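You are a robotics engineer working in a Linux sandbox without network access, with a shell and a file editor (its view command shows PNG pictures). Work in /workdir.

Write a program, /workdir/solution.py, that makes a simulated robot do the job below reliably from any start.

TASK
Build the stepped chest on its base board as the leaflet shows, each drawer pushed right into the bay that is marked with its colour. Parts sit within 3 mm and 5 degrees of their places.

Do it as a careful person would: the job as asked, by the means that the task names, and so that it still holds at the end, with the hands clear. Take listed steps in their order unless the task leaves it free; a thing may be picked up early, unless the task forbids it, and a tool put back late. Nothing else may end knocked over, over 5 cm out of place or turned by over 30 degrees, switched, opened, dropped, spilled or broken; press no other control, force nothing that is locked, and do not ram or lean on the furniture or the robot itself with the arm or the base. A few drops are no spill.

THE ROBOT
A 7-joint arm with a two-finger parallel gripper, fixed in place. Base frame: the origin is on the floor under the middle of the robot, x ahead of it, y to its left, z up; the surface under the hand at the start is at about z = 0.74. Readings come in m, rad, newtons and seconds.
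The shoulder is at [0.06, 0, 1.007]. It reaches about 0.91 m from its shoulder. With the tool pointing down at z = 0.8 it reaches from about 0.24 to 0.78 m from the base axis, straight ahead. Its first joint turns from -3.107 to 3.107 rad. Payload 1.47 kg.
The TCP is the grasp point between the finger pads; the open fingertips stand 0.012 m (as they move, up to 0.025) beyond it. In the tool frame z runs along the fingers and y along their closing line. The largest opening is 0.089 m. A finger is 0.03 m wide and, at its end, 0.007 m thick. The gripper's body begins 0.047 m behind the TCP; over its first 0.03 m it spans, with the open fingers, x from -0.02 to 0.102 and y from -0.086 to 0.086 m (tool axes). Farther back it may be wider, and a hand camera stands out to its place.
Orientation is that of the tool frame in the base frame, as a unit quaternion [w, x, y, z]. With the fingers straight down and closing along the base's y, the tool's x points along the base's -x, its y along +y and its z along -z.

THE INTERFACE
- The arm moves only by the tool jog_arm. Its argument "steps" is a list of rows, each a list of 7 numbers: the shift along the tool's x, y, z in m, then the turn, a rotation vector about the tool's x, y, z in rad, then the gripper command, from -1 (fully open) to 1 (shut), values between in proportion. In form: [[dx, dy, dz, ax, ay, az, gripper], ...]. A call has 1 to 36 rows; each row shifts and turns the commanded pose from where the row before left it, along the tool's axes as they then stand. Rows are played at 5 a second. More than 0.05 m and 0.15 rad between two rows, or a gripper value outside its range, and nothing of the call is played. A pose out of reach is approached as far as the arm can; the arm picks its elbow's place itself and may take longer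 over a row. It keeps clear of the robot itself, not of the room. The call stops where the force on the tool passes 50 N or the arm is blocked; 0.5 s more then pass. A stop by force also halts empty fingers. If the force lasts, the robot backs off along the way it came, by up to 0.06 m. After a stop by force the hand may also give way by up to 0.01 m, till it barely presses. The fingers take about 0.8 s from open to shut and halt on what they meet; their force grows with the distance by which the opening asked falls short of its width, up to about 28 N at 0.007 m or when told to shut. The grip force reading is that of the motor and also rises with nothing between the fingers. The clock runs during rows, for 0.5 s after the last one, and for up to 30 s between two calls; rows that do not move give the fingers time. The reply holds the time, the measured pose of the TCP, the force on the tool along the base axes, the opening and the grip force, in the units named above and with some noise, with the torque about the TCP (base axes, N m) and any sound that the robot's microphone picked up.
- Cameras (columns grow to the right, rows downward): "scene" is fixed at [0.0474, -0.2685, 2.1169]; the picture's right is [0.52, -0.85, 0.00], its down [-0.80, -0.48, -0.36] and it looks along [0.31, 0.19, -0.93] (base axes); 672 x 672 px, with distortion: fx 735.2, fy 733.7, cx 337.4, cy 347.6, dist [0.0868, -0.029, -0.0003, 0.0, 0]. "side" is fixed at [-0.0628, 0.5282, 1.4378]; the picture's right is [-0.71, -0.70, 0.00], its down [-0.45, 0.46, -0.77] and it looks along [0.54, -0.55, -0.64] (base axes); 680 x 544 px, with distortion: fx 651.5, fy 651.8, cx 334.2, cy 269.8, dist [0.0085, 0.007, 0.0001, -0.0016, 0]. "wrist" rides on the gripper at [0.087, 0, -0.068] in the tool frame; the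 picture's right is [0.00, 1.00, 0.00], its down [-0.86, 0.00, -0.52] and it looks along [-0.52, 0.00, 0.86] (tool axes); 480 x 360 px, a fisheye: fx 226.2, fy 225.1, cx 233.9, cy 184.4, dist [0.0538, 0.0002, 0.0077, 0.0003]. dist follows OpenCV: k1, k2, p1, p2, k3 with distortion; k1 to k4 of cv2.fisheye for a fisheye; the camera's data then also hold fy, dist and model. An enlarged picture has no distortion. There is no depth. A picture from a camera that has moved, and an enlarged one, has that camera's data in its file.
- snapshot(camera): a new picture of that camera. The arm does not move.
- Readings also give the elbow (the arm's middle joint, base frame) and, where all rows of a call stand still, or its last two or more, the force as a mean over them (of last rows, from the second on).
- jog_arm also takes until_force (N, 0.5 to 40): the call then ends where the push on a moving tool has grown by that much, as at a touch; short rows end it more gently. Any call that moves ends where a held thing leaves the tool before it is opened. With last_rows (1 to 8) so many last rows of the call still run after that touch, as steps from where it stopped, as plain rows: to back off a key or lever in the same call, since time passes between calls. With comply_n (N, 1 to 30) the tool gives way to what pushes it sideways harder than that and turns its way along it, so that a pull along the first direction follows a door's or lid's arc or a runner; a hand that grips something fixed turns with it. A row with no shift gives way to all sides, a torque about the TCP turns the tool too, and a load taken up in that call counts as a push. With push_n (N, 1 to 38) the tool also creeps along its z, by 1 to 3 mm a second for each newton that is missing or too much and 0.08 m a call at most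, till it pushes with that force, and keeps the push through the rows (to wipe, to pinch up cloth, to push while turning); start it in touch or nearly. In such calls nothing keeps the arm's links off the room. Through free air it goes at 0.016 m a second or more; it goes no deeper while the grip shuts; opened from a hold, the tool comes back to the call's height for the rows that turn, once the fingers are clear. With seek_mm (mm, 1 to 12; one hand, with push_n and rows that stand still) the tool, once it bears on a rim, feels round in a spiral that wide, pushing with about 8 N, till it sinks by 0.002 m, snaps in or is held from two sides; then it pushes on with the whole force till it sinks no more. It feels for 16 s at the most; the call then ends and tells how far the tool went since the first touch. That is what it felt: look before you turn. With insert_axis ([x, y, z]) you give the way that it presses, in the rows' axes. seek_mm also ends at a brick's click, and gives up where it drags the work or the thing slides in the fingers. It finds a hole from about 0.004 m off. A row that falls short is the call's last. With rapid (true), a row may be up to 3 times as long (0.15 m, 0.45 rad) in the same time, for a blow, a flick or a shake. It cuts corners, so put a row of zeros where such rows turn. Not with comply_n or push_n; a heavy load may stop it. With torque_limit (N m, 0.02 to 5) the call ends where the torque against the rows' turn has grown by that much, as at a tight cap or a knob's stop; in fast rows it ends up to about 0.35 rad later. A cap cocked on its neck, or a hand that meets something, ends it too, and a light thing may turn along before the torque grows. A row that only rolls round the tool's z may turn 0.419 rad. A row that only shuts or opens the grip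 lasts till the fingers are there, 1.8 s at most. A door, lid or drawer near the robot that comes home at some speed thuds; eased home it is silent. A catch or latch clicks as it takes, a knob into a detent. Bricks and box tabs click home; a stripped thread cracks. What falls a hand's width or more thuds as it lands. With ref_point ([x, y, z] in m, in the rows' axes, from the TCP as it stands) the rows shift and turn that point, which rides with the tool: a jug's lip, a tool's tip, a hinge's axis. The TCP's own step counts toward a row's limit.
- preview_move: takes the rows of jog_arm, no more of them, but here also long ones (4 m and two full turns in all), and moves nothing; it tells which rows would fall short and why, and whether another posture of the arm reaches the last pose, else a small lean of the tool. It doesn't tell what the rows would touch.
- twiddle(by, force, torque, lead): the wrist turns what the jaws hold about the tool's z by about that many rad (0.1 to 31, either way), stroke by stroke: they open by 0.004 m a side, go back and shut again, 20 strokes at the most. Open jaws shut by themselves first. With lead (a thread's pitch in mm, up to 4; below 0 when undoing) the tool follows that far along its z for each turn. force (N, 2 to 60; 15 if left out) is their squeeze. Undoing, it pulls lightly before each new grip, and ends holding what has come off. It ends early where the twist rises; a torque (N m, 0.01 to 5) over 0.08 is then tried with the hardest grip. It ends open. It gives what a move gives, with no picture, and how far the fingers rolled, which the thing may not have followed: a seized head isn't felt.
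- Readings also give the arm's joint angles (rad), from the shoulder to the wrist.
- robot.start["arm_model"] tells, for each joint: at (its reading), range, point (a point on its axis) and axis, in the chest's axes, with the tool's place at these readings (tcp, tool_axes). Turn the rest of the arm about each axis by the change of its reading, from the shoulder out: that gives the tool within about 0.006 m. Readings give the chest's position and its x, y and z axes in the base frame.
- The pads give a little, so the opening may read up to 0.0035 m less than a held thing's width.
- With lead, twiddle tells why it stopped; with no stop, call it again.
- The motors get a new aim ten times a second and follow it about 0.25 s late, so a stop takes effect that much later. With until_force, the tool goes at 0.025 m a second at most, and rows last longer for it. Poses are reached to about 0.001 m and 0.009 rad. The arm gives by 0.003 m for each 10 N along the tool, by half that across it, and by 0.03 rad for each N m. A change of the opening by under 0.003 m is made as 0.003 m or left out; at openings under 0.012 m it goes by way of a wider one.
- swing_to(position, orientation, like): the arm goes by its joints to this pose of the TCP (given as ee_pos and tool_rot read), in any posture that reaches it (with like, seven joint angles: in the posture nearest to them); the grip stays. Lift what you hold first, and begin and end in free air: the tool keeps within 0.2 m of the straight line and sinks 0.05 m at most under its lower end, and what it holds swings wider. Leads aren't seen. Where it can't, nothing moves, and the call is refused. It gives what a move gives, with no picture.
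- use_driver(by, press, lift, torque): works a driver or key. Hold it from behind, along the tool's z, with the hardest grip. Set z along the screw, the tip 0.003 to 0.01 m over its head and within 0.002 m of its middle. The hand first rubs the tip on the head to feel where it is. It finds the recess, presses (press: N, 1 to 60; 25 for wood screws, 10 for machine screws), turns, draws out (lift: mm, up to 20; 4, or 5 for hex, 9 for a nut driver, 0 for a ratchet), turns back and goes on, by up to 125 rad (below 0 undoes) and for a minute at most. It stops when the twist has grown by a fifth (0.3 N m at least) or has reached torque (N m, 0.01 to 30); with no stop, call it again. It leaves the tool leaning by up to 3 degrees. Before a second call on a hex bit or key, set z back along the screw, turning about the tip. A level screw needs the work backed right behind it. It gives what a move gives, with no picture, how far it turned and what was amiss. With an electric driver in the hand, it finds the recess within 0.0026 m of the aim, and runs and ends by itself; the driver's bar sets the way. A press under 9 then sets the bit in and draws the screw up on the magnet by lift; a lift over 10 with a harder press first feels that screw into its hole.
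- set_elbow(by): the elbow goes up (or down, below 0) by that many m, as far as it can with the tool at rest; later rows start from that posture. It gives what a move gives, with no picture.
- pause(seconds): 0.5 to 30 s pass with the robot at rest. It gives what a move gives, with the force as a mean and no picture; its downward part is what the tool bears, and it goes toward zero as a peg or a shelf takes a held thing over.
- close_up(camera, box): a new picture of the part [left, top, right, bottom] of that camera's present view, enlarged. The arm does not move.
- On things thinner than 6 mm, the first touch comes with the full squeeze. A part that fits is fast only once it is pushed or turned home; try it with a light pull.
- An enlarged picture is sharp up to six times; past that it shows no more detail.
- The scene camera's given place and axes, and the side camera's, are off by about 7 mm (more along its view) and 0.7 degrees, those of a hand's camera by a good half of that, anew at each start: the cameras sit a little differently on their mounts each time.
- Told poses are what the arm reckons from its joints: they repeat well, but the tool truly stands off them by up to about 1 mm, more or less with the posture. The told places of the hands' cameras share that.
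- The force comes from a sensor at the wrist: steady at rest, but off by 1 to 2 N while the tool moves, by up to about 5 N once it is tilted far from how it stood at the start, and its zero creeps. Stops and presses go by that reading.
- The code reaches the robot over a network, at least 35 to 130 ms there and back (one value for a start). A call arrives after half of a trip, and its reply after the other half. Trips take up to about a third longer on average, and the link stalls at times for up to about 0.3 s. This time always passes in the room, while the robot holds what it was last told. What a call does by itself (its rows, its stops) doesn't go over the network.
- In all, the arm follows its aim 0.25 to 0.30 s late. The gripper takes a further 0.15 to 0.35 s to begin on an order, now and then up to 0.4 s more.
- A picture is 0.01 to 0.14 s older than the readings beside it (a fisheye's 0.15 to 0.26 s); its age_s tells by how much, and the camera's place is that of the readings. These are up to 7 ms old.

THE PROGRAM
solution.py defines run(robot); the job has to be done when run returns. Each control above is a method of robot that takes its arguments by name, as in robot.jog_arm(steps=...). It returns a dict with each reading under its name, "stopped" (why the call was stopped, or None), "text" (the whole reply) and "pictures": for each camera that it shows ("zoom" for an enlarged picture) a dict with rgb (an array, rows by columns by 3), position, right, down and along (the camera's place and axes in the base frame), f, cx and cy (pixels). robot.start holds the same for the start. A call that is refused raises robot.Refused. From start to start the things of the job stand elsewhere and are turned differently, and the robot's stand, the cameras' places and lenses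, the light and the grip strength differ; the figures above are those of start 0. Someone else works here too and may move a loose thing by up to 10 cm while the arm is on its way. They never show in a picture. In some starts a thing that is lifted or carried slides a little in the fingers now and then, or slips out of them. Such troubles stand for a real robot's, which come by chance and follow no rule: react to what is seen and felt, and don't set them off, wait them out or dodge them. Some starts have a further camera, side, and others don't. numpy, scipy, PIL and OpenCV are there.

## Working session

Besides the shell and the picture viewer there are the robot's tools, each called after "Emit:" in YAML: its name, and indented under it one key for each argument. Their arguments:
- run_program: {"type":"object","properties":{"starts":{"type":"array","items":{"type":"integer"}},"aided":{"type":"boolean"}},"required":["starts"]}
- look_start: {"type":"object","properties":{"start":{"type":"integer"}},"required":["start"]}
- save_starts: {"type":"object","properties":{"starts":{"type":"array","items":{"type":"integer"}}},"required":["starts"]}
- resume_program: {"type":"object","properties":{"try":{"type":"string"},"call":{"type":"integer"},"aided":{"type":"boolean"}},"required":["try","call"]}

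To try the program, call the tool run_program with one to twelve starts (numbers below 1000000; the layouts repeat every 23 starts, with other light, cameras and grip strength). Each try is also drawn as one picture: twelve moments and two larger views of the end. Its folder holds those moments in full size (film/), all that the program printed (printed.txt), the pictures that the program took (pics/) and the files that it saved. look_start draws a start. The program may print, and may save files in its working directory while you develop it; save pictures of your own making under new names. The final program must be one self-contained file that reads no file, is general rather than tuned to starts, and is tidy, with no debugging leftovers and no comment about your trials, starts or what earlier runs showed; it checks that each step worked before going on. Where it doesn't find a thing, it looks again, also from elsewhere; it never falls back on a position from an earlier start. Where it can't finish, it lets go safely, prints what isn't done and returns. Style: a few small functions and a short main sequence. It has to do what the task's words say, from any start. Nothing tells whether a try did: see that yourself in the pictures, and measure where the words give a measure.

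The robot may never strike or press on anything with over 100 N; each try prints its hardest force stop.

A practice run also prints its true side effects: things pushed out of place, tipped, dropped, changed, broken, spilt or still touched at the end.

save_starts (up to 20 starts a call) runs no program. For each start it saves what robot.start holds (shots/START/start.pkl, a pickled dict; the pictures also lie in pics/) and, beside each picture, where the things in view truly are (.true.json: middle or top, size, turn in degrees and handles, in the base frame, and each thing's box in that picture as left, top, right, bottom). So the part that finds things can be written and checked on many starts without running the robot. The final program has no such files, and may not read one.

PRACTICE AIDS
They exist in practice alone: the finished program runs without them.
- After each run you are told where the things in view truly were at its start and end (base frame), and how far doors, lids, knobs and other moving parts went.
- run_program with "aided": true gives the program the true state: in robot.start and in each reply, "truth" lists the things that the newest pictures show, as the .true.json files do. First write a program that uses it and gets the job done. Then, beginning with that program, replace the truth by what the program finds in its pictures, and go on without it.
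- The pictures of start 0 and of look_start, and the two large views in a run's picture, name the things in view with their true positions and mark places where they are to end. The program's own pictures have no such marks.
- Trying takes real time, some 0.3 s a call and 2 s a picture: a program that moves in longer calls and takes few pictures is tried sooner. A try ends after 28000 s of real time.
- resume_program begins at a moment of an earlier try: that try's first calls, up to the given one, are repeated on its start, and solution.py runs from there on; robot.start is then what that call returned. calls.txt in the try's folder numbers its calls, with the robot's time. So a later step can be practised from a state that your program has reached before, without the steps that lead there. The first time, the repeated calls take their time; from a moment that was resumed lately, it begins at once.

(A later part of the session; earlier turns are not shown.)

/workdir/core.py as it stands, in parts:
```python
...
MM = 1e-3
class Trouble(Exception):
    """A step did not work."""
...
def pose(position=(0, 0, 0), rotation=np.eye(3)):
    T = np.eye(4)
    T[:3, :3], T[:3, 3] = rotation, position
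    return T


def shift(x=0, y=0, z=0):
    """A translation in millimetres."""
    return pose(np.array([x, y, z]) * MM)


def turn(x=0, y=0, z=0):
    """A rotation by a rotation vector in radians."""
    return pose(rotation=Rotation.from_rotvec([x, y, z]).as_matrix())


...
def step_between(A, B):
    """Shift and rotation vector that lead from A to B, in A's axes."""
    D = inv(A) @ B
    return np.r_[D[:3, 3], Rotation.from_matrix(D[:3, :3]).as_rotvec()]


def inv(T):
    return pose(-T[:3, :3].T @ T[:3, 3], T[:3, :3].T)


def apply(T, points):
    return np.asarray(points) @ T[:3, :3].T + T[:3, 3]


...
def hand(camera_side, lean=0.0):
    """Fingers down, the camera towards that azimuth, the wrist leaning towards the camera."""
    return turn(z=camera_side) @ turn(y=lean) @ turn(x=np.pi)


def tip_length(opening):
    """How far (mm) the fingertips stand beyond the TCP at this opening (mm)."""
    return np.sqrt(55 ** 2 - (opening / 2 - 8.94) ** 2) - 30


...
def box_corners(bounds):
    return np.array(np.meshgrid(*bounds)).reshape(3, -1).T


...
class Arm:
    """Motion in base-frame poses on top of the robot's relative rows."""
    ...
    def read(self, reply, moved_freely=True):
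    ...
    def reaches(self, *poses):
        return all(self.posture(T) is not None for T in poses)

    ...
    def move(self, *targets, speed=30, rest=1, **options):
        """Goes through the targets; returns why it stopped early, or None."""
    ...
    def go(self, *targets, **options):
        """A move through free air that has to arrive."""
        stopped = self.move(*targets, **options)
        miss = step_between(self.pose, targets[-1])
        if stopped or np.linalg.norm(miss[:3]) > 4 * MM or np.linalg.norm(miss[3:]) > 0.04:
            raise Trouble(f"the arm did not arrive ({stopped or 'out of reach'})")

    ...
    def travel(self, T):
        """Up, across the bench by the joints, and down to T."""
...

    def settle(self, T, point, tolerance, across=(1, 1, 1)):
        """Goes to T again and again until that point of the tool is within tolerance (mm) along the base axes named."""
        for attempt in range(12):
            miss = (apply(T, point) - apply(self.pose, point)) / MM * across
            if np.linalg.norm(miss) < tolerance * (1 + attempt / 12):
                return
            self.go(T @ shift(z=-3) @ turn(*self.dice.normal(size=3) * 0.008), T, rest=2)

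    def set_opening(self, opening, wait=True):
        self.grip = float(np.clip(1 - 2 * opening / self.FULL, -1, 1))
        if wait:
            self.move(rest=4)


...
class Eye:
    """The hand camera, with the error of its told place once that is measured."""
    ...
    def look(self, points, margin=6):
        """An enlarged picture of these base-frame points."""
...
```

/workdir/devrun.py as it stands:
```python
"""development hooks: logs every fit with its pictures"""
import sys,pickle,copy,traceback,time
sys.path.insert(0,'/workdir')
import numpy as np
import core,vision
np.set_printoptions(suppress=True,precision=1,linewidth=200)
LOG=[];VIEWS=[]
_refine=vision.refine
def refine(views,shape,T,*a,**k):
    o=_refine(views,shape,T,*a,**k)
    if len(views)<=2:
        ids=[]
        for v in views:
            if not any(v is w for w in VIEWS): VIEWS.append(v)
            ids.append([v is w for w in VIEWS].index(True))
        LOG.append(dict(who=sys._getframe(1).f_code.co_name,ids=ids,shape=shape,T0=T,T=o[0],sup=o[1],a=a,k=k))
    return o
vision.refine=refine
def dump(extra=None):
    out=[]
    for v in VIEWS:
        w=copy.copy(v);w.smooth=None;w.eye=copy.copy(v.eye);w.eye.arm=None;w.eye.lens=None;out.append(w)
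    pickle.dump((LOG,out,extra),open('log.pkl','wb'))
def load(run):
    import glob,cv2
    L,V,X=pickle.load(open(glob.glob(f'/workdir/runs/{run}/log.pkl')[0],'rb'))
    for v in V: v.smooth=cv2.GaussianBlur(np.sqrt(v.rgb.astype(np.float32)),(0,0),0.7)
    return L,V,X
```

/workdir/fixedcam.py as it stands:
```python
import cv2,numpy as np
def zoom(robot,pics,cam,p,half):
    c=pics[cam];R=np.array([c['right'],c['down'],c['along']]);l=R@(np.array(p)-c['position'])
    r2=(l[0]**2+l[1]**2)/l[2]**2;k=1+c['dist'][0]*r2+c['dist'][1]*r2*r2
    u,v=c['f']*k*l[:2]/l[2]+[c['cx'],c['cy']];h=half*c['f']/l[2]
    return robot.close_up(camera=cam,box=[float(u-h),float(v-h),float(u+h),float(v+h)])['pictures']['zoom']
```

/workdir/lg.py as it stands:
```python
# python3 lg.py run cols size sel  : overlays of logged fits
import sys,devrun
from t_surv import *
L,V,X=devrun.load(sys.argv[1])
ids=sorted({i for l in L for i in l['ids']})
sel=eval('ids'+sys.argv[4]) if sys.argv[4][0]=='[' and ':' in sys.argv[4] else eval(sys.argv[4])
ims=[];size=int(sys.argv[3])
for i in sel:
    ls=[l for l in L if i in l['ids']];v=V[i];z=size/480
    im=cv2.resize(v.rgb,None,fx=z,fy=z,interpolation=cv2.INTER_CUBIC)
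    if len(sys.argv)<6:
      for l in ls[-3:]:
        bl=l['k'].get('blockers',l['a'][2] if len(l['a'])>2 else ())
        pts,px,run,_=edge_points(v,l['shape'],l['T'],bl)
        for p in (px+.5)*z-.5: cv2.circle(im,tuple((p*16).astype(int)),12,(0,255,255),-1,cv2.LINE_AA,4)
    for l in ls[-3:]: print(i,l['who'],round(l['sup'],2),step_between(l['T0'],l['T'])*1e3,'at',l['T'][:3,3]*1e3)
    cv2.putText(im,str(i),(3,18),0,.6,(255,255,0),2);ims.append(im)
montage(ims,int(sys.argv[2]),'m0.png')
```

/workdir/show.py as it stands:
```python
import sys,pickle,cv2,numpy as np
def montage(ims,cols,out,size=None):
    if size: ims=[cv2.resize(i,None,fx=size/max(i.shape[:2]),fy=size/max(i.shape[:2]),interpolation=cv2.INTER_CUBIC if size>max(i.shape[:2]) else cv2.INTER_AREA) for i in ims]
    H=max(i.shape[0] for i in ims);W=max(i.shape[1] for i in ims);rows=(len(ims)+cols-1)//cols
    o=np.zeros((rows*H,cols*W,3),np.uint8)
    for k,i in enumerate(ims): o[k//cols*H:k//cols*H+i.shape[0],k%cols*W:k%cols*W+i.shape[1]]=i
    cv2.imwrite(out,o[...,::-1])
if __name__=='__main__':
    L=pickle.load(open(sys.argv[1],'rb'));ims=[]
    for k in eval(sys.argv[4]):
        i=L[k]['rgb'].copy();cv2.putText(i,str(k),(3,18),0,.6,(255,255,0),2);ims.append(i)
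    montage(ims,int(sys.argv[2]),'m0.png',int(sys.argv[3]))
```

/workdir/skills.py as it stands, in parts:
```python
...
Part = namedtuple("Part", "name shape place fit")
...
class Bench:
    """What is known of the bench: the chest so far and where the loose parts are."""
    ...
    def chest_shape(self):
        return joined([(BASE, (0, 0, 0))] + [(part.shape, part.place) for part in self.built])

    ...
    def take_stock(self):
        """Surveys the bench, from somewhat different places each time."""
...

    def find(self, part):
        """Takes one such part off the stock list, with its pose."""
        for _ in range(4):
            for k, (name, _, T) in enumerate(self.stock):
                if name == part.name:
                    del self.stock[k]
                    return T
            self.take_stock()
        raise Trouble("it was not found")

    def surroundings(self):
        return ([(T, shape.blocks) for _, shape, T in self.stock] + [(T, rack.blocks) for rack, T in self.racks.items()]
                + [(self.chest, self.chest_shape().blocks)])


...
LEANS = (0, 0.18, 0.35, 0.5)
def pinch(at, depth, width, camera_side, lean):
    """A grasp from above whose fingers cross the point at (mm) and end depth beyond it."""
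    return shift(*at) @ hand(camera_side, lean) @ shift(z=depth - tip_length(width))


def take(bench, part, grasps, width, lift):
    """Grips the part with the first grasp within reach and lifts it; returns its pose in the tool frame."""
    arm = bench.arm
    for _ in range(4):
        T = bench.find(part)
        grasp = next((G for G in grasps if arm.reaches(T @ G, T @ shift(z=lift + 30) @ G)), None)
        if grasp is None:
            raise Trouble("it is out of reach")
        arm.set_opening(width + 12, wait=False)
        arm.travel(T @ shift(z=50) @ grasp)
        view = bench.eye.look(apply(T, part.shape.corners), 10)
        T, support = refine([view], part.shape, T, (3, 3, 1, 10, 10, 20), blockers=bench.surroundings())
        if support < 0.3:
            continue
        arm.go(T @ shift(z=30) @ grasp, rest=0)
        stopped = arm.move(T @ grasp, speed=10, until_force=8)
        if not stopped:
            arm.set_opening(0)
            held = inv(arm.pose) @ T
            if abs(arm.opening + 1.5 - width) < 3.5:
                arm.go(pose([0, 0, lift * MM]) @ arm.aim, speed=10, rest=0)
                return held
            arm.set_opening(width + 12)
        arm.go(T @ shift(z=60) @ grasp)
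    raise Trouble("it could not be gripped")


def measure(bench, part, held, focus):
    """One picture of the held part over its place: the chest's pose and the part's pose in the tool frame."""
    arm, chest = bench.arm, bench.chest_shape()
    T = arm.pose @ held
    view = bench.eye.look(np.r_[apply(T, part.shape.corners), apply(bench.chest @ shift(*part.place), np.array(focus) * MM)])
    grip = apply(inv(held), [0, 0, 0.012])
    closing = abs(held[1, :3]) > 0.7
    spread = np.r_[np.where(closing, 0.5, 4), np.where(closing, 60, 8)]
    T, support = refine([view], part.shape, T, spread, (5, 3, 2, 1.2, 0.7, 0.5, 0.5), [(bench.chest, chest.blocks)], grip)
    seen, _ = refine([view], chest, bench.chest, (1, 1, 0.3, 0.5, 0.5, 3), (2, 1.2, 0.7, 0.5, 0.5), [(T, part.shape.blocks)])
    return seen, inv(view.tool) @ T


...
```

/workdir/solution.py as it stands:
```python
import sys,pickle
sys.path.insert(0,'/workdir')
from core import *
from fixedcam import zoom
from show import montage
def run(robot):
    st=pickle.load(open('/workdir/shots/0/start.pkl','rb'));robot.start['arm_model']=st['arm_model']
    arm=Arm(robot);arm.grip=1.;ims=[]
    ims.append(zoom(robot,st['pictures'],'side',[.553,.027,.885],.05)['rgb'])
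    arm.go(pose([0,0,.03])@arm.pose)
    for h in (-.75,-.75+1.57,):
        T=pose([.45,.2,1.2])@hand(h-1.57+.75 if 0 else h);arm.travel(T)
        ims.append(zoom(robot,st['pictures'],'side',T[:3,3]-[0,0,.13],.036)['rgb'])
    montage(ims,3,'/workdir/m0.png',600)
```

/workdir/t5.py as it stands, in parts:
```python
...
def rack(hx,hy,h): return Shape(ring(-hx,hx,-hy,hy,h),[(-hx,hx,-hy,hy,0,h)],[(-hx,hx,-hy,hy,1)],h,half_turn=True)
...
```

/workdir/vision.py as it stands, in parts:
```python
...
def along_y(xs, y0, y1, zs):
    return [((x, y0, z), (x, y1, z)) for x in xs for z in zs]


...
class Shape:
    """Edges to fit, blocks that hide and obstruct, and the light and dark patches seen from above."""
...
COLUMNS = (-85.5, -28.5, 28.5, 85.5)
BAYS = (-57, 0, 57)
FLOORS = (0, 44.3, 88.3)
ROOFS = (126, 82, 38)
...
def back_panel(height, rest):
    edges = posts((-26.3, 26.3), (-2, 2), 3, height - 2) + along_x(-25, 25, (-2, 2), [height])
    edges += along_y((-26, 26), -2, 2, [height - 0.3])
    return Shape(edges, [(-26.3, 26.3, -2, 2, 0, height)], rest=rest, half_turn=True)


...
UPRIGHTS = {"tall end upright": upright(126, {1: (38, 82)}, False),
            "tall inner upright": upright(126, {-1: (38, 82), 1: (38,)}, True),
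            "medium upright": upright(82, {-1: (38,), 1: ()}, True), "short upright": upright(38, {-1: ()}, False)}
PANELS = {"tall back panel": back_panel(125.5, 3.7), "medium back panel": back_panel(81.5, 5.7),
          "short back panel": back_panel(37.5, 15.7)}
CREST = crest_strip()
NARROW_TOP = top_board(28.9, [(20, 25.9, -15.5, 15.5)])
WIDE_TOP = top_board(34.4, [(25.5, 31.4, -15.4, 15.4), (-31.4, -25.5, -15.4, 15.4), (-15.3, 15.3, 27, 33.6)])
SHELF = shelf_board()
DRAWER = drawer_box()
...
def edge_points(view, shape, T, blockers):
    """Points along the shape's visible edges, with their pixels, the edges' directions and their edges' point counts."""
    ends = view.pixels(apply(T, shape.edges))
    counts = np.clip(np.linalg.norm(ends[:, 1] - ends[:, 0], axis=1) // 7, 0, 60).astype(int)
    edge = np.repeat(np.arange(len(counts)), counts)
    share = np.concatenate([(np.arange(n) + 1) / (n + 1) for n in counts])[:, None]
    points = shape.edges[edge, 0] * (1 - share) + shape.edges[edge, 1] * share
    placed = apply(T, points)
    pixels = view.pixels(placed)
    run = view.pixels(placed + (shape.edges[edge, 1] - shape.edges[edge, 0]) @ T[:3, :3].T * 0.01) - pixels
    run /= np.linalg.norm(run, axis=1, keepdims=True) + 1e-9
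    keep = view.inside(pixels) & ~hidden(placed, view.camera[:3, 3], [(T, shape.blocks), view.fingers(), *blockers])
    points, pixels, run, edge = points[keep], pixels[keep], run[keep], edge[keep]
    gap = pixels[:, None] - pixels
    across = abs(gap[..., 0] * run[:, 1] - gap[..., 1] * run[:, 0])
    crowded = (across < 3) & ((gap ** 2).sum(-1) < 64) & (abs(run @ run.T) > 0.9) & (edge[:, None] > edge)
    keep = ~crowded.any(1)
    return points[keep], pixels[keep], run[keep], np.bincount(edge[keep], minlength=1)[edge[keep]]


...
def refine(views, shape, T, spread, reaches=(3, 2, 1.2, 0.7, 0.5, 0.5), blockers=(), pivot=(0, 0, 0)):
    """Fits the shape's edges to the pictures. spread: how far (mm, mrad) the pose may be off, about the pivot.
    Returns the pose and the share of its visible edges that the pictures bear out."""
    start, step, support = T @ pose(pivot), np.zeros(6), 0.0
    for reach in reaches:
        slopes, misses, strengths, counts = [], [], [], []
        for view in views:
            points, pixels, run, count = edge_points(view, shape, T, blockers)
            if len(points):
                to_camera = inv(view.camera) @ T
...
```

View /workdir/m0.png

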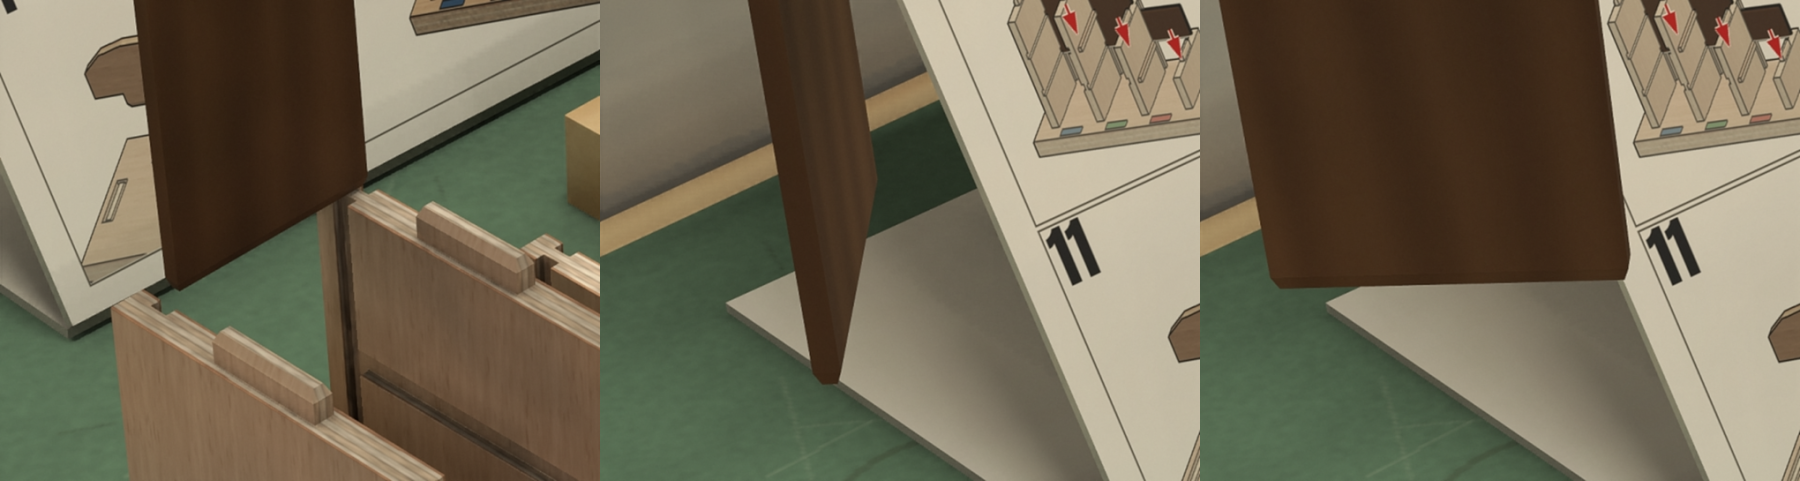

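```bash
cd /workdir && python3 - <<'E'
s=open('vision.py').read()
s=s.replace('''    edges += along_y((-26, 26), -2, 2, [height - 0.3])
    return Shape(edges, [(-26.3, 26.3, -2, 2, 0, height)], rest=rest, half_turn=True)''','''    edges += along_y((-26.3, 26.3), -2, 2, [2, height - 0.3])
    return Shape(edges, [(-26.3, 26.3, -2, 2, 2, height)], rest=rest, half_turn=True)''')
s=s.replace('''    counts = np.clip(np.linalg.norm(ends[:, 1] - ends[:, 0], axis=1) // 7, 0, 60).astype(int)
''','''    lengths = np.linalg.norm(ends[:, 1] - ends[:, 0], axis=1)
    counts = np.clip(lengths // 7 + (lengths > 5), 0, 60).astype(int)
''')
open('vision.py','w').write(s)
s=open('core.py').read()
a=s.index('    def settle(');b=s.index('    def set_opening')
s=s[:a]+'''    def settle(self, T, point, axis, tolerance=0.35):
        """Brings a point of the tool to its place under T, within tolerance (mm) across the axis.
        The arm moves in small steps, so a slight turn about the point gives it other places to reach."""
        self.go(T, speed=10, rest=2)
        for attempt in range(14):
            miss = apply(T, point) - apply(self.pose, point)
            if np.linalg.norm(np.cross(miss, axis)) < tolerance * (1 + attempt / 12) * MM:
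                return
            if attempt % 3 < 2:
                self.go(pose(miss) @ self.aim, rest=2)
            else:
                self.go(T @ pose(point) @ turn(*self.dice.uniform(-0.006, 0.006, 3)) @ pose(-point), rest=2)

    def glide(self, offset, **options):
        """A straight move by this base-frame offset (mm)."""
        return self.move(shift(*offset) @ self.aim, **options)

'''+s[b:]
open('core.py','w').write(s)

s=open('skills.py').read()
a=s.index('def measure(')
s=s[:a]+'''def measure_held(bench, part, held):
    """The part's pose in the tool frame as a picture shows it; it may have slid between the pads."""
    T = bench.arm.pose @ held
    view = bench.eye.look(apply(T, part.shape.corners), 10)
    closing = abs(held[1, :3]) > 0.7
    spread = np.r_[np.where(closing, 0.5, 4), np.where(closing, 60, 8)]
    T, support = refine([view], part.shape, T, spread, (5, 3, 2, 1.2, 0.7, 0.5, 0.5),
                        [(bench.chest, bench.chest_shape().blocks)], apply(inv(held), [0, 0, 0.012]))
    return inv(view.tool) @ T


def measure_chest(bench, point, blockers=()):
    """The chest's pose as the camera sees it from here, around that base-frame point."""
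    view = bench.eye.look(point + box_corners([(-40, 40)] * 2 + [(-15, 15)]) * MM, 0)
    return refine([view], bench.chest_shape(), bench.chest, (1, 1, 0.5, 0.5, 0.5, 3), (2, 1.2, 0.7, 0.5, 0.5), blockers)[0]


def insert(bench, part, held, axis, lead, entry, stop, aside=(0, 0, 0), offset=(0, 0, 0)):
    """Moves the held part in against the chest's axis until it is stop (mm) short of its place, moved by offset.
    Its point lead meets the chest entry (mm) short of the place; it is first measured that far aside from there."""
    arm, place, axis = bench.arm, shift(*np.add(part.place, offset)), np.array(axis)
    way, lead = bench.chest[:3, :3] @ axis, np.array(lead) * MM
    arm.travel(bench.chest @ place @ shift(*axis * (entry + 18) + aside) @ inv(held))
    for _ in range(4):
        held = measure_held(bench, part, held)
        arm.go(bench.chest @ place @ shift(*axis * (entry + 6)) @ inv(held), speed=15, rest=2)
        goal = measure_chest(bench, apply(arm.pose @ held, lead), [(arm.pose @ held, part.shape.blocks)]) @ place
        arm.settle(goal @ shift(*axis * (entry + 2)) @ inv(held), apply(held, lead), way)

        def left():
            return (apply(arm.pose @ held, lead) - apply(goal, lead)) @ way / MM
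        print(part.name, 'at', step_between(goal, arm.pose @ held @ pose(lead))*1e3-np.r_[lead,0,0,0]*1e3, end=' ')
        if not arm.glide(-way * (left() - max(entry - 5, stop)), speed=1.5, rest=2, until_force=5):
            print(arm.reply["force"], end=' ')
            for _ in range(3):
                if not arm.glide(-way * (left() - stop), speed=4, rest=2, until_force=10):
                    break
        print("left", round(left(), 1), bool(arm.reply["stopped"]), arm.reply["force"])
        if left() < stop + 2.5:
            return
        arm.glide(way * (entry + 8 - left()), speed=5)
        arm.go(bench.chest @ place @ shift(*axis * (entry + 18) + aside) @ inv(held), speed=15, rest=2)
    raise Trouble("it did not go in")


def check(bench, part, offset=(0, 0, 0)):
    """How far (mm) the part's corners are from their places."""
    place = bench.chest @ shift(*np.add(part.place, offset))
    view = bench.eye.look(apply(place, part.shape.corners), 10)
    T, support = refine([view], part.shape, place, (2, 2, 2, 20, 20, 20), blockers=[(bench.chest, bench.chest_shape().blocks)])
    print("  placed", round(support, 2), step_between(place, T) * 1e3)


def let_go(arm, width, away):
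    arm.set_opening(width + 7)
    arm.go(shift(*away) @ arm.aim, speed=10, rest=2)


def carry_off(arm, held, way):
    """Moves the held part by this offset (mm) in its own axes."""
    arm.go(arm.aim @ held @ shift(*way) @ inv(held), rest=0)


# ---------------------------------------------------------------- the kinds of parts

UP, OUT = (0, 0, 1), (0, -1, 0)
FRONT = -np.pi / 2


def fit_upright(bench, part):
    grasps = [pinch((0, 0, part.shape.plan_z), 18, 9, FRONT, lean) for lean in LEANS]
    held = take(bench, part, grasps, 9, 25)
    carry_off(bench.arm, held, (0, -60, 150))
    insert(bench, part, held, UP, (0, 0, -12), 12, -1.5)
    let_go(bench.arm, 9, (0, 0, 45))
    check(bench, part)


def fit_panel(bench, part):
    grasps = [pinch((-2, 0, part.shape.size[2]), 16, 4, np.pi, lean) for lean in LEANS]
    held = take(bench, part, grasps, 4, 32)
    carry_off(bench.arm, held, (0, -40, 130))
    entry = ROOFS[max(0, BAYS.index(part.place[0]) - 1)]
    insert(bench, part, held @ turn(z=np.pi), UP, (0, 0, 0), entry, -1, aside=(0, 45, 0))
    let_go(bench.arm, 4, (0, 0, 45))
    check(bench, part)


def fit_crest(bench, part):
    grasps = [pinch((0, 0, 22.5), 12, 6, np.pi, lean) for lean in LEANS]
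    held = take(bench, part, grasps, 6, 25)
    carry_off(bench.arm, held, (0, -40, 100))
    insert(bench, part, held @ turn(z=np.pi), UP, (0, 0, -7.5), 7.5, -1.5, aside=(0, 45, 0))
    let_go(bench.arm, 6, (0, 0, 45))
    check(bench, part)


def fit_wide_top(bench, part):
    held = take(bench, part, [pinch((0, 25, 8), 7.5, 68.7, FRONT, 0)], 68.7, 25)
    insert(bench, part, held, UP, (0, 0, 0), 7.5, -1.5)
    let_go(bench.arm, 68.7, (0, 0, 45))
    check(bench, part)


def fit_narrow_top(bench, part):
    """The taller upright leaves no room for a finger, so the board is set down behind its place and pushed home."""
    arm = bench.arm
    held = take(bench, part, [pinch((0, 50, 8), 11, 57.8, FRONT, 0)], 57.8, 25)
    insert(bench, part, held, UP, (0, 0, 0), 52, 7.5, aside=(4, 0, 0), offset=(0.5, 12.5, 0))
    let_go(arm, 57.8, (0, 0, 20))
    check(bench, part, (0, 12.5, 4))
    pusher = bench.chest @ shift(*part.place) @ pinch((2, 46.9 + 15, 8), 10, 24, FRONT, 0)
    arm.go(pusher @ shift(-22, 0, -22), rest=0)
    arm.set_opening(24)
    arm.go(pusher @ shift(-22), speed=10)
    print(arm.move(pusher, speed=2, until_force=5, rest=2), arm.reply["force"])
    arm.go(pusher @ shift(-5), pusher @ shift(-5, 0, -45), rest=2)
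    check(bench, part)


def push_home(bench, part, face, opening, distance):
    """Pushes the part's point face (mm) to its place with the edges of the fingertips."""
    arm = bench.arm
    pusher = bench.chest @ shift(*np.add(part.place, face)) @ hand(FRONT, 0.42) @ shift(15, 0, -tip_length(opening))
    out = bench.chest[:3, :3] @ OUT
    arm.go(shift(*out * (distance + 12)) @ pusher, speed=15, rest=0)
    arm.set_opening(opening)
    print("  push", arm.move(pusher, speed=3, until_force=6, rest=2), arm.reply["force"])
    arm.go(shift(*out * 25 + (0, 0, 15)) @ pusher, speed=10, rest=2)


def fit_shelf(bench, part):
    arm, lean = bench.arm, 0.25
    grasp = shift(0, -39.2 + 14, -2) @ hand(FRONT, lean) @ shift(15, 0, -tip_length(52.8))
    held = take(bench, part, [grasp], 52.8, 25)
    insert(bench, part, held, OUT, (0, 39.2, 3), 80.3, 20, offset=(0, 0, 0.3))
    let_go(arm, 52.8, bench.chest[:3, :3] @ OUT * 25)
    push_home(bench, part, (0, -39.5, 1), 20, 20)
    check(bench, part)


def fit_drawer(bench, part):
    arm, lean = bench.arm, 0.25
    grasp = shift(0, 19, 15) @ hand(FRONT, lean) @ shift(15, 0, -tip_length(46.4))
    held = take(bench, part, [grasp], 46.4, 45)
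    stop = 40 if part.place[2] == 0 else 25
    insert(bench, part, held, OUT, (0, 77.5, 0), 80, stop, offset=(0, 0, 1.5))
    let_go(arm, 46.4, bench.chest[:3, :3] @ OUT * 45)
    push_home(bench, part, (0, -14, 17), 0, stop)
    check(bench, part)


PLAN = [Part(name, shape, (x, 0, 0), fit_upright) for (name, shape), x in zip(UPRIGHTS.items(), COLUMNS)]
PLAN += [Part(name, shape, (x, 37.3, 0), fit_panel) for (name, shape), x in zip(PANELS.items(), BAYS)]
PLAN += [Part("narrow top board", NARROW_TOP, (BAYS[bay] + 5.55, 0, ROOFS[bay]), fit_narrow_top) for bay in (2, 1)]
PLAN += [Part("wide top board", WIDE_TOP, (BAYS[0], 0, ROOFS[0]), fit_wide_top)]
PLAN += [Part("shelf board", SHELF, (BAYS[bay], -3.9, ROOFS[level]), fit_shelf) for bay, level in ((0, 2), (0, 1), (1, 2))]
PLAN += [Part(f"{colour} drawer", DRAWER, (BAYS[bay], -42.7, z), fit_drawer)
         for bay, colour in enumerate(("blue", "green", "red")) for z in FLOORS[:3 - bay]]
PLAN += [Part("crest strip", CREST, (BAYS[0], 30.3, ROOFS[0] + 8), fit_crest)]
'''
s=s.replace("T, support = refine([view], part.shape, T, (3, 3, 1, 10, 10, 20), blockers=bench.surroundings())","T, support = refine([view], part.shape, T, (3, 3, 0.5, 1, 1, 20), blockers=bench.surroundings())")
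open('skills.py','w').write(s)
E
cat >> devrun.py <<'E'
class Counting:
    def __init__(s,robot,n=0): s.__dict__.update(r=robot,n=n,start=robot.start,Refused=robot.Refused)
    def __getattr__(s,k):
        f=getattr(s.r,k)
        def g(*a,**kw):
            s.n+=1;return f(*a,**kw)
        return g
def save(bench,tag):
    import skills
    a=bench.arm
    st=dict(chest=bench.chest,floor=bench.floor,error=bench.eye.error,mount=bench.eye.mount,grip=a.grip,aim=a.aim,
        built=[skills.PLAN.index(p) for p in bench.built],stock=[(n,T) for n,_,T in bench.stock],
        racks=[(r is vision.UPRIGHT_RACK,T) for r,T in bench.racks.items()],start=a.robot.start,call=a.robot.n,
        extra={k:v for k,v in bench.__dict__.items() if k not in('arm','eye','chest','floor','built','wanted','stock','racks')})
    st['start']={k:v for k,v in st['start'].items()};st['start']['pictures']={'wrist':st['start']['pictures']['wrist']}
    pickle.dump(st,open(f'cp{tag}.pkl','wb'))
def restore(robot,path):
    import skills
    st=pickle.load(open(path,'rb'));now=robot.start;robot.start=st['start']
    b=skills.Bench.__new__(skills.Bench);b.arm=core.Arm(robot);b.eye=core.Eye(b.arm)
    b.arm.read(now,False);b.arm.aim=st['aim'];b.arm.grip=st['grip'];b.eye.error=st['error']
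    b.chest,b.floor=st['chest'],st['floor'];b.built=[skills.PLAN[i] for i in st['built']]
    b.wanted=[p for p in skills.PLAN if p not in b.built];sh={p.name:p.shape for p in skills.PLAN}
    b.stock=[(n,sh[n],T) for n,T in st['stock']];b.racks={(vision.UPRIGHT_RACK if u else vision.PANEL_RACK):T for u,T in st['racks']}
    b.__dict__.update(st['extra']);return b
E
cat > dev_main.py <<'E'
import sys
sys.path.insert(0,'/workdir')
import devrun
from skills import *
RESUME=None
UNTIL=13
def run(robot):
    robot=devrun.Counting(robot)
    try:
        bench=devrun.restore(robot,'/workdir/runs/'+RESUME+'.pkl') if RESUME else Bench(robot,PLAN)
        for k,part in list(enumerate(PLAN))[len(bench.built):UNTIL]:
            n=len(devrun.LOG)
            part.fit(bench,part)
            bench.wanted.remove(part);bench.built.append(part)
            devrun.save(bench,k+1)
            print(f'  cp{k+1}@{robot.n} v{len(devrun.VIEWS)}',*[f"{l['who'][:2]}{l['sup']:.2f}" for l in devrun.LOG[n:] if l['who'] not in('stock_rack','<listcomp>')])
    except Trouble as e: print('TROUBLE',e)
    finally:
        devrun.dump()
E
cp dev_main.py solution.py; python3 -c "import skills"
```

```text
(no output)
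```

Emit:
run_program:
  starts: [0]

```text
start 0: the program ran to its end; ended at 99 s after 55 calls; force stops 0; side effects: none; picture: runs/014_start0/film.png
truly, at the start (base frame, m): tall end upright middle [0.686, 0.182, 0.819], turned -61.0 degrees; tall inner upright middle [0.736, 0.093, 0.819], turned -61.0 degrees; medium upright middle [0.662, 0.224, 0.797], turned -61.0 degrees; short upright middle [0.711, 0.138, 0.775], turned -61.0 degrees; tall back panel middle [0.648, -0.281, 0.807], turned -90.0 degrees; medium back panel middle [0.648, -0.212, 0.787], turned -90.0 degrees; short back panel middle [0.647, -0.351, 0.775], turned -90.0 degrees; wide top board middle [0.335, 0.253, 0.764], turned -88.0 degrees; narrow top board middle [0.338, 0.15, 0.764], turned -88.0 degrees; narrow top board middle [0.341, 0.057, 0.764], turned -88.0 degrees; crest strip middle [0.647, -0.421, 0.77], turned -90.0 degrees; blue chest drawer middle [0.496, -0.339, 0.758], turned 99.0 degrees; shelf board middle [0.458, 0.334, 0.763], turned -68.0 degrees; blue chest drawer middle [0.347, -0.231, 0.758], turned -82.0 degrees; shelf board middle [0.49, 0.255, 0.763], turned -68.0 degrees; blue chest drawer middle [0.348, -0.447, 0.758], turned -79.0 degrees
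truly, at the end (base frame, m): tall end upright middle [0.685, 0.183, 0.819], turned -61.0 degrees; tall inner upright middle [0.736, 0.093, 0.819], turned -61.0 degrees; medium upright middle [0.662, 0.224, 0.797], turned -61.0 degrees; short upright middle [0.711, 0.138, 0.775], turned -61.0 degrees; tall back panel middle [0.648, -0.281, 0.807], turned -90.0 degrees; medium back panel middle [0.648, -0.212, 0.787], turned -90.0 degrees; short back panel middle [0.647, -0.351, 0.775], turned -90.0 degrees; wide top board middle [0.335, 0.253, 0.764], turned -88.0 degrees; narrow top board middle [0.338, 0.15, 0.764], turned -88.0 degrees; narrow top board middle [0.341, 0.057, 0.764], turned -88.0 degrees; crest strip middle [0.647, -0.421, 0.77], turned -90.0 degrees; blue chest drawer middle [0.496, -0.339, 0.758], turned 99.0 degrees; shelf board middle [0.458, 0.334, 0.763], turned -68.0 degrees; blue chest drawer middle [0.347, -0.231, 0.758], turned -82.0 degrees; shelf board middle [0.49, 0.255, 0.763], turned -68.0 degrees; blue chest drawer middle [0.348, -0.447, 0.758], turned -79.0 degrees
TROUBLE the arm did not arrive (stopped in row 1: the held thing left the tool; the commanded pose is now the measured one)
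```

```bash
cd /workdir && tail -8 runs/014_start0/calls.txt; sed -n 48,58p runs/011_start0/calls.txt; ls runs/014_start0 runs/014_start0/film
```

```text
48 89.9 s swing_to
49 92.1 s jog_arm
50 92.2 s close_up
51 93.2 s jog_arm
52 95.2 s jog_arm
53 97.2 s jog_arm
54 98.4 s jog_arm
55 99.3 s jog_arm
48 89.1 s swing_to
49 91.3 s jog_arm
50 91.4 s close_up
51 92.2 s jog_arm
52 94.2 s jog_arm
53 96.2 s jog_arm
54 97.5 s jog_arm
55 99.3 s jog_arm
56 100.4 s jog_arm
57 105.1 s swing_to
58 107.3 s jog_arm
runs/014_start0:
calls.txt
film
film.png
log.pkl
pics
printed.txt
solution.py

runs/014_start0/film:
00_0s.png
01_6s.png
02_21s.png
03_28s.png
04_36s.png
05_49s.png
06_59s.png
07_71s.png
08_78s.png
09_84s.png
10_95s.png
11_99s.png
```

View /workdir/runs/014_start0/film.png

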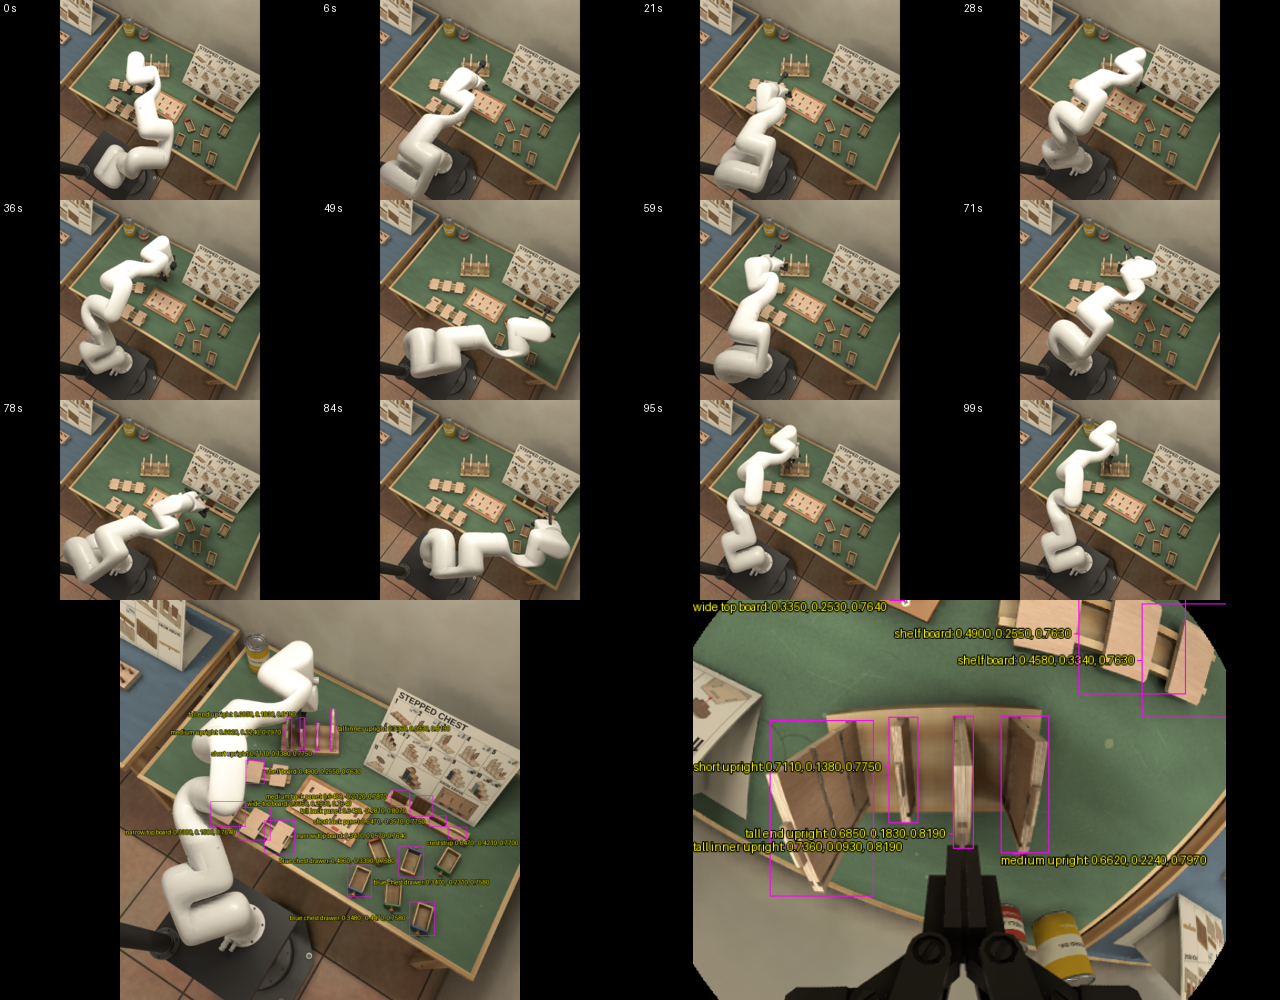

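```bash
cd /workdir && python3 - <<'E'
s=open('skills.py').read()
a=s.index('    def find(self, part):');b=s.index('    def surroundings')
s=s[:a]+'''    def find(self, part):
        """Where such a part was seen last; that entry goes to the head of the stock list."""
        for _ in range(4):
            self.stock.sort(key=lambda entry: entry[0] != part.name)
            if self.stock and self.stock[0][0] == part.name:
                return self.stock[0][2]
            self.take_stock()
        raise Trouble("it was not found")

'''+s[b:]
s=s.replace("for _, shape, T in self.stock] + [(T, rack.blocks)","for _, shape, T in self.stock[1:]] + [(T, rack.blocks)")
a=s.index('    arm = bench.arm\n    for _ in range(4):\n        T = bench.find(part)');b=s.index('def measure_held')
s=s[:a]+'''    arm, T = bench.arm, bench.find(part)
    grasp = next((G for G in grasps if arm.reaches(T @ G, T @ shift(z=lift + 30) @ G)), None)
    if grasp is None:
        raise Trouble("it is out of reach")
    arm.set_opening(width + 12, wait=False)
    arm.travel(T @ shift(z=50) @ grasp)
    view = bench.eye.look(apply(T, part.shape.corners), 10)
    T, support = refine([view], part.shape, T, (3, 3, 0.5, 1, 1, 20), blockers=bench.surroundings())
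    if support < 0.3:
        bench.stock = []
        raise Trouble("it is not where it was")
    arm.go(T @ shift(z=30) @ grasp, rest=0)
    if arm.move(T @ grasp, speed=10, until_force=8):
        raise Trouble("the fingers met something")
    arm.set_opening(0)
    if abs(arm.opening + 1.5 - width) > 3.5:
        raise Trouble("the fingers did not close on it")
    held = inv(arm.pose) @ T
    arm.go(shift(z=lift) @ arm.aim, speed=10, rest=0)
    return held


'''+s[b:]
s=s.replace('''PLAN = [Part(name, shape, (x, 0, 0), fit_upright)''','''def fit(bench, part):
    for attempt in range(4):
        try:
            part.fit(bench, part)
            bench.wanted.remove(part)
            bench.built.append(part)
            del bench.stock[0]
            return
        except Trouble as trouble:
            print(f"{part.name}: {trouble}", bench.arm.robot.n, bench.arm.opening, bench.arm.pose[:3, 3] * 1e3)
            if bench.arm.opening > 2 and bench.arm.grip > 0.9:
                raise
            bench.arm.go(shift(z=40) @ bench.arm.aim)
    raise Trouble("it could not be fitted")


PLAN = [Part(name, shape, (x, 0, 0), fit_upright)''')
open('skills.py','w').write(s)
s=open('dev_main.py').read()
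s=s.replace('''            part.fit(bench,part)
            bench.wanted.remove(part);bench.built.append(part)
''','''            fit(bench,part)
''')
open('dev_main.py','w').write(s)
E
cp dev_main.py solution.py
```

```text
(no output)
```

Emit:
run_program:
  starts: [0]

```text
start 0: the program ran to its end; ended at 346 s after 204 calls; force stops 0; side effects: chest back is still touched; picture: runs/015_start0/film.png
truly, at the start (base frame, m): tall end upright middle [0.686, 0.182, 0.819], turned -61.0 degrees; tall inner upright middle [0.736, 0.093, 0.819], turned -61.0 degrees; medium upright middle [0.662, 0.224, 0.797], turned -61.0 degrees; short upright middle [0.711, 0.138, 0.775], turned -61.0 degrees; tall back panel middle [0.648, -0.281, 0.807], turned -90.0 degrees; medium back panel middle [0.648, -0.212, 0.787], turned -90.0 degrees; short back panel middle [0.647, -0.351, 0.775], turned -90.0 degrees; wide top board middle [0.335, 0.253, 0.764], turned -88.0 degrees; narrow top board middle [0.338, 0.15, 0.764], turned -88.0 degrees; narrow top board middle [0.341, 0.057, 0.764], turned -88.0 degrees; crest strip middle [0.647, -0.421, 0.77], turned -90.0 degrees; blue chest drawer middle [0.496, -0.339, 0.758], turned 99.0 degrees; shelf board middle [0.458, 0.334, 0.763], turned -68.0 degrees; blue chest drawer middle [0.347, -0.231, 0.758], turned -82.0 degrees; shelf board middle [0.49, 0.255, 0.763], turned -68.0 degrees; blue chest drawer middle [0.348, -0.447, 0.758], turned -79.0 degrees
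truly, at the end (base frame, m): tall end upright middle [0.514, 0.056, 0.819], turned -90.0 degrees; tall inner upright middle [0.514, -0.003, 0.819], turned -90.0 degrees; medium upright middle [0.515, -0.06, 0.797], turned -90.0 degrees; short upright middle [0.515, -0.115, 0.775], turned -90.0 degrees; tall back panel middle [0.597, 0.032, 0.949], turned 90.0 degrees; medium back panel middle [0.648, -0.211, 0.787], turned -90.0 degrees; short back panel middle [0.647, -0.351, 0.775], turned -90.0 degrees; wide top board middle [0.335, 0.253, 0.764], turned -88.0 degrees; narrow top board middle [0.338, 0.15, 0.764], turned -88.0 degrees; narrow top board middle [0.341, 0.057, 0.764], turned -88.0 degrees; crest strip middle [0.647, -0.421, 0.77], turned -90.0 degrees; blue chest drawer middle [0.496, -0.339, 0.758], turned 99.0 degrees; shelf board middle [0.458, 0.334, 0.763], turned -68.0 degrees; blue chest drawer middle [0.347, -0.231, 0.758], turned -82.0 degrees; shelf board middle [0.49, 0.255, 0.763], turned -68.0 degrees; blue chest drawer middle [0.348, -0.447, 0.758], turned -79.0 degrees
tall end upright at [-0.1 -0.3 13.8  2.2  4.2 -4.6] [0.4, -0.1, -0.3] left 0.0 False [0.1, 0.1, 3.2]
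  placed 0.91 [-0.1 -0.3 -0.2  0.3 -1.8 -1.8]
  cp1@69 v16 ta0.96 me0.88 me0.99 ch0.91
tall inner upright at [ 0.1 -0.1 14.2 -4.6  0.2 -4.6] [0.1, -0.2, -0.3] left 0.2 False [-0.9, 0.6, 3.4]
  placed 0.9 [-0.   0.5 -0.4  1.1 -0.2 -4. ]
  cp2@91 v20 ta0.84 me0.90 me0.88 ch0.90
medium upright at [-0.3 -0.3 14.   2.   8.4 -2.7] [-0.1, -0.3, -0.1] left 0.3 False [-1.1, 0.1, 3.9]
  placed 0.94 [-0.2  0.3 -0.4  1.9  0.1 -3. ]
  cp3@119 v24 ta0.84 me0.82 me1.00 ch0.94
short upright at [ 0.2  0.4 14.6 -0.9 -4.3 -2.2] [0.0, 1.0, 0.5] left 0.0 False [-1.0, 0.3, 4.0]
  placed 0.95 [-0.1  1.   0.   2.4 -2.2  5.7]
  cp4@143 v28 ta0.90 me0.74 me1.00 ch0.95
tall back panel at [ -0.3   0.4 127.9  10.4   1.4   1. ] left 125.0 True [0.2, 0.0, 0.9]
tall back panel at [  0.4   0.1 128.3  -3.1  -0.4   1. ] [0.2, -0.1, 0.0] left 5.9 True [-2.0, -0.6, 1.0]
tall back panel at [  0.3  -0.1 127.8  -0.9  -2.   -1. ] [0.3, 0.0, 0.4] left 11.8 True [1.8, -0.2, 0.4]
tall back panel at [ -0.3  -0.  127.5 -13.7  -2.2   1.3] [0.4, -0.1, 0.1] left 16.4 True [1.9, -0.2, 0.7]
tall back panel: it did not go in 204 4.1000000000000005 [ 597.5   33.8 1020.9]
TROUBLE it did not go in
```

```bash
cd /workdir && python3 lg.py 015_start0 3 600 '[28,29,30,31,32,33]'
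```

```text
28 take 0.53 [ -0.1  -0.2   0.    0.    0.  -11.1] at [ 647.3 -281.8  744.6]
29 measure_held 0.89 [-0.6  0.5 -0.5  2.2 -9.1  2.5] at [599.1  26.9 902.7]
30 measure_chest 0.85 [-0.8  0.2  0.1  0.  -0.   0.6] at [515.7 -29.7 758.7]
31 measure_held 0.77 [ 1.9  0.4  6.   0.  24.6  0.2] at [598.9  24.4 908.8]
32 measure_chest 0.82 [-0.4  0.2 -0.1  0.  -0.1  0.7] at [515.7 -30.1 758.5]
33 measure_held 0.69 [ 2.  -0.1  5.4 -0.7 21.7  3.9] at [598.   24.3 908. ]
```

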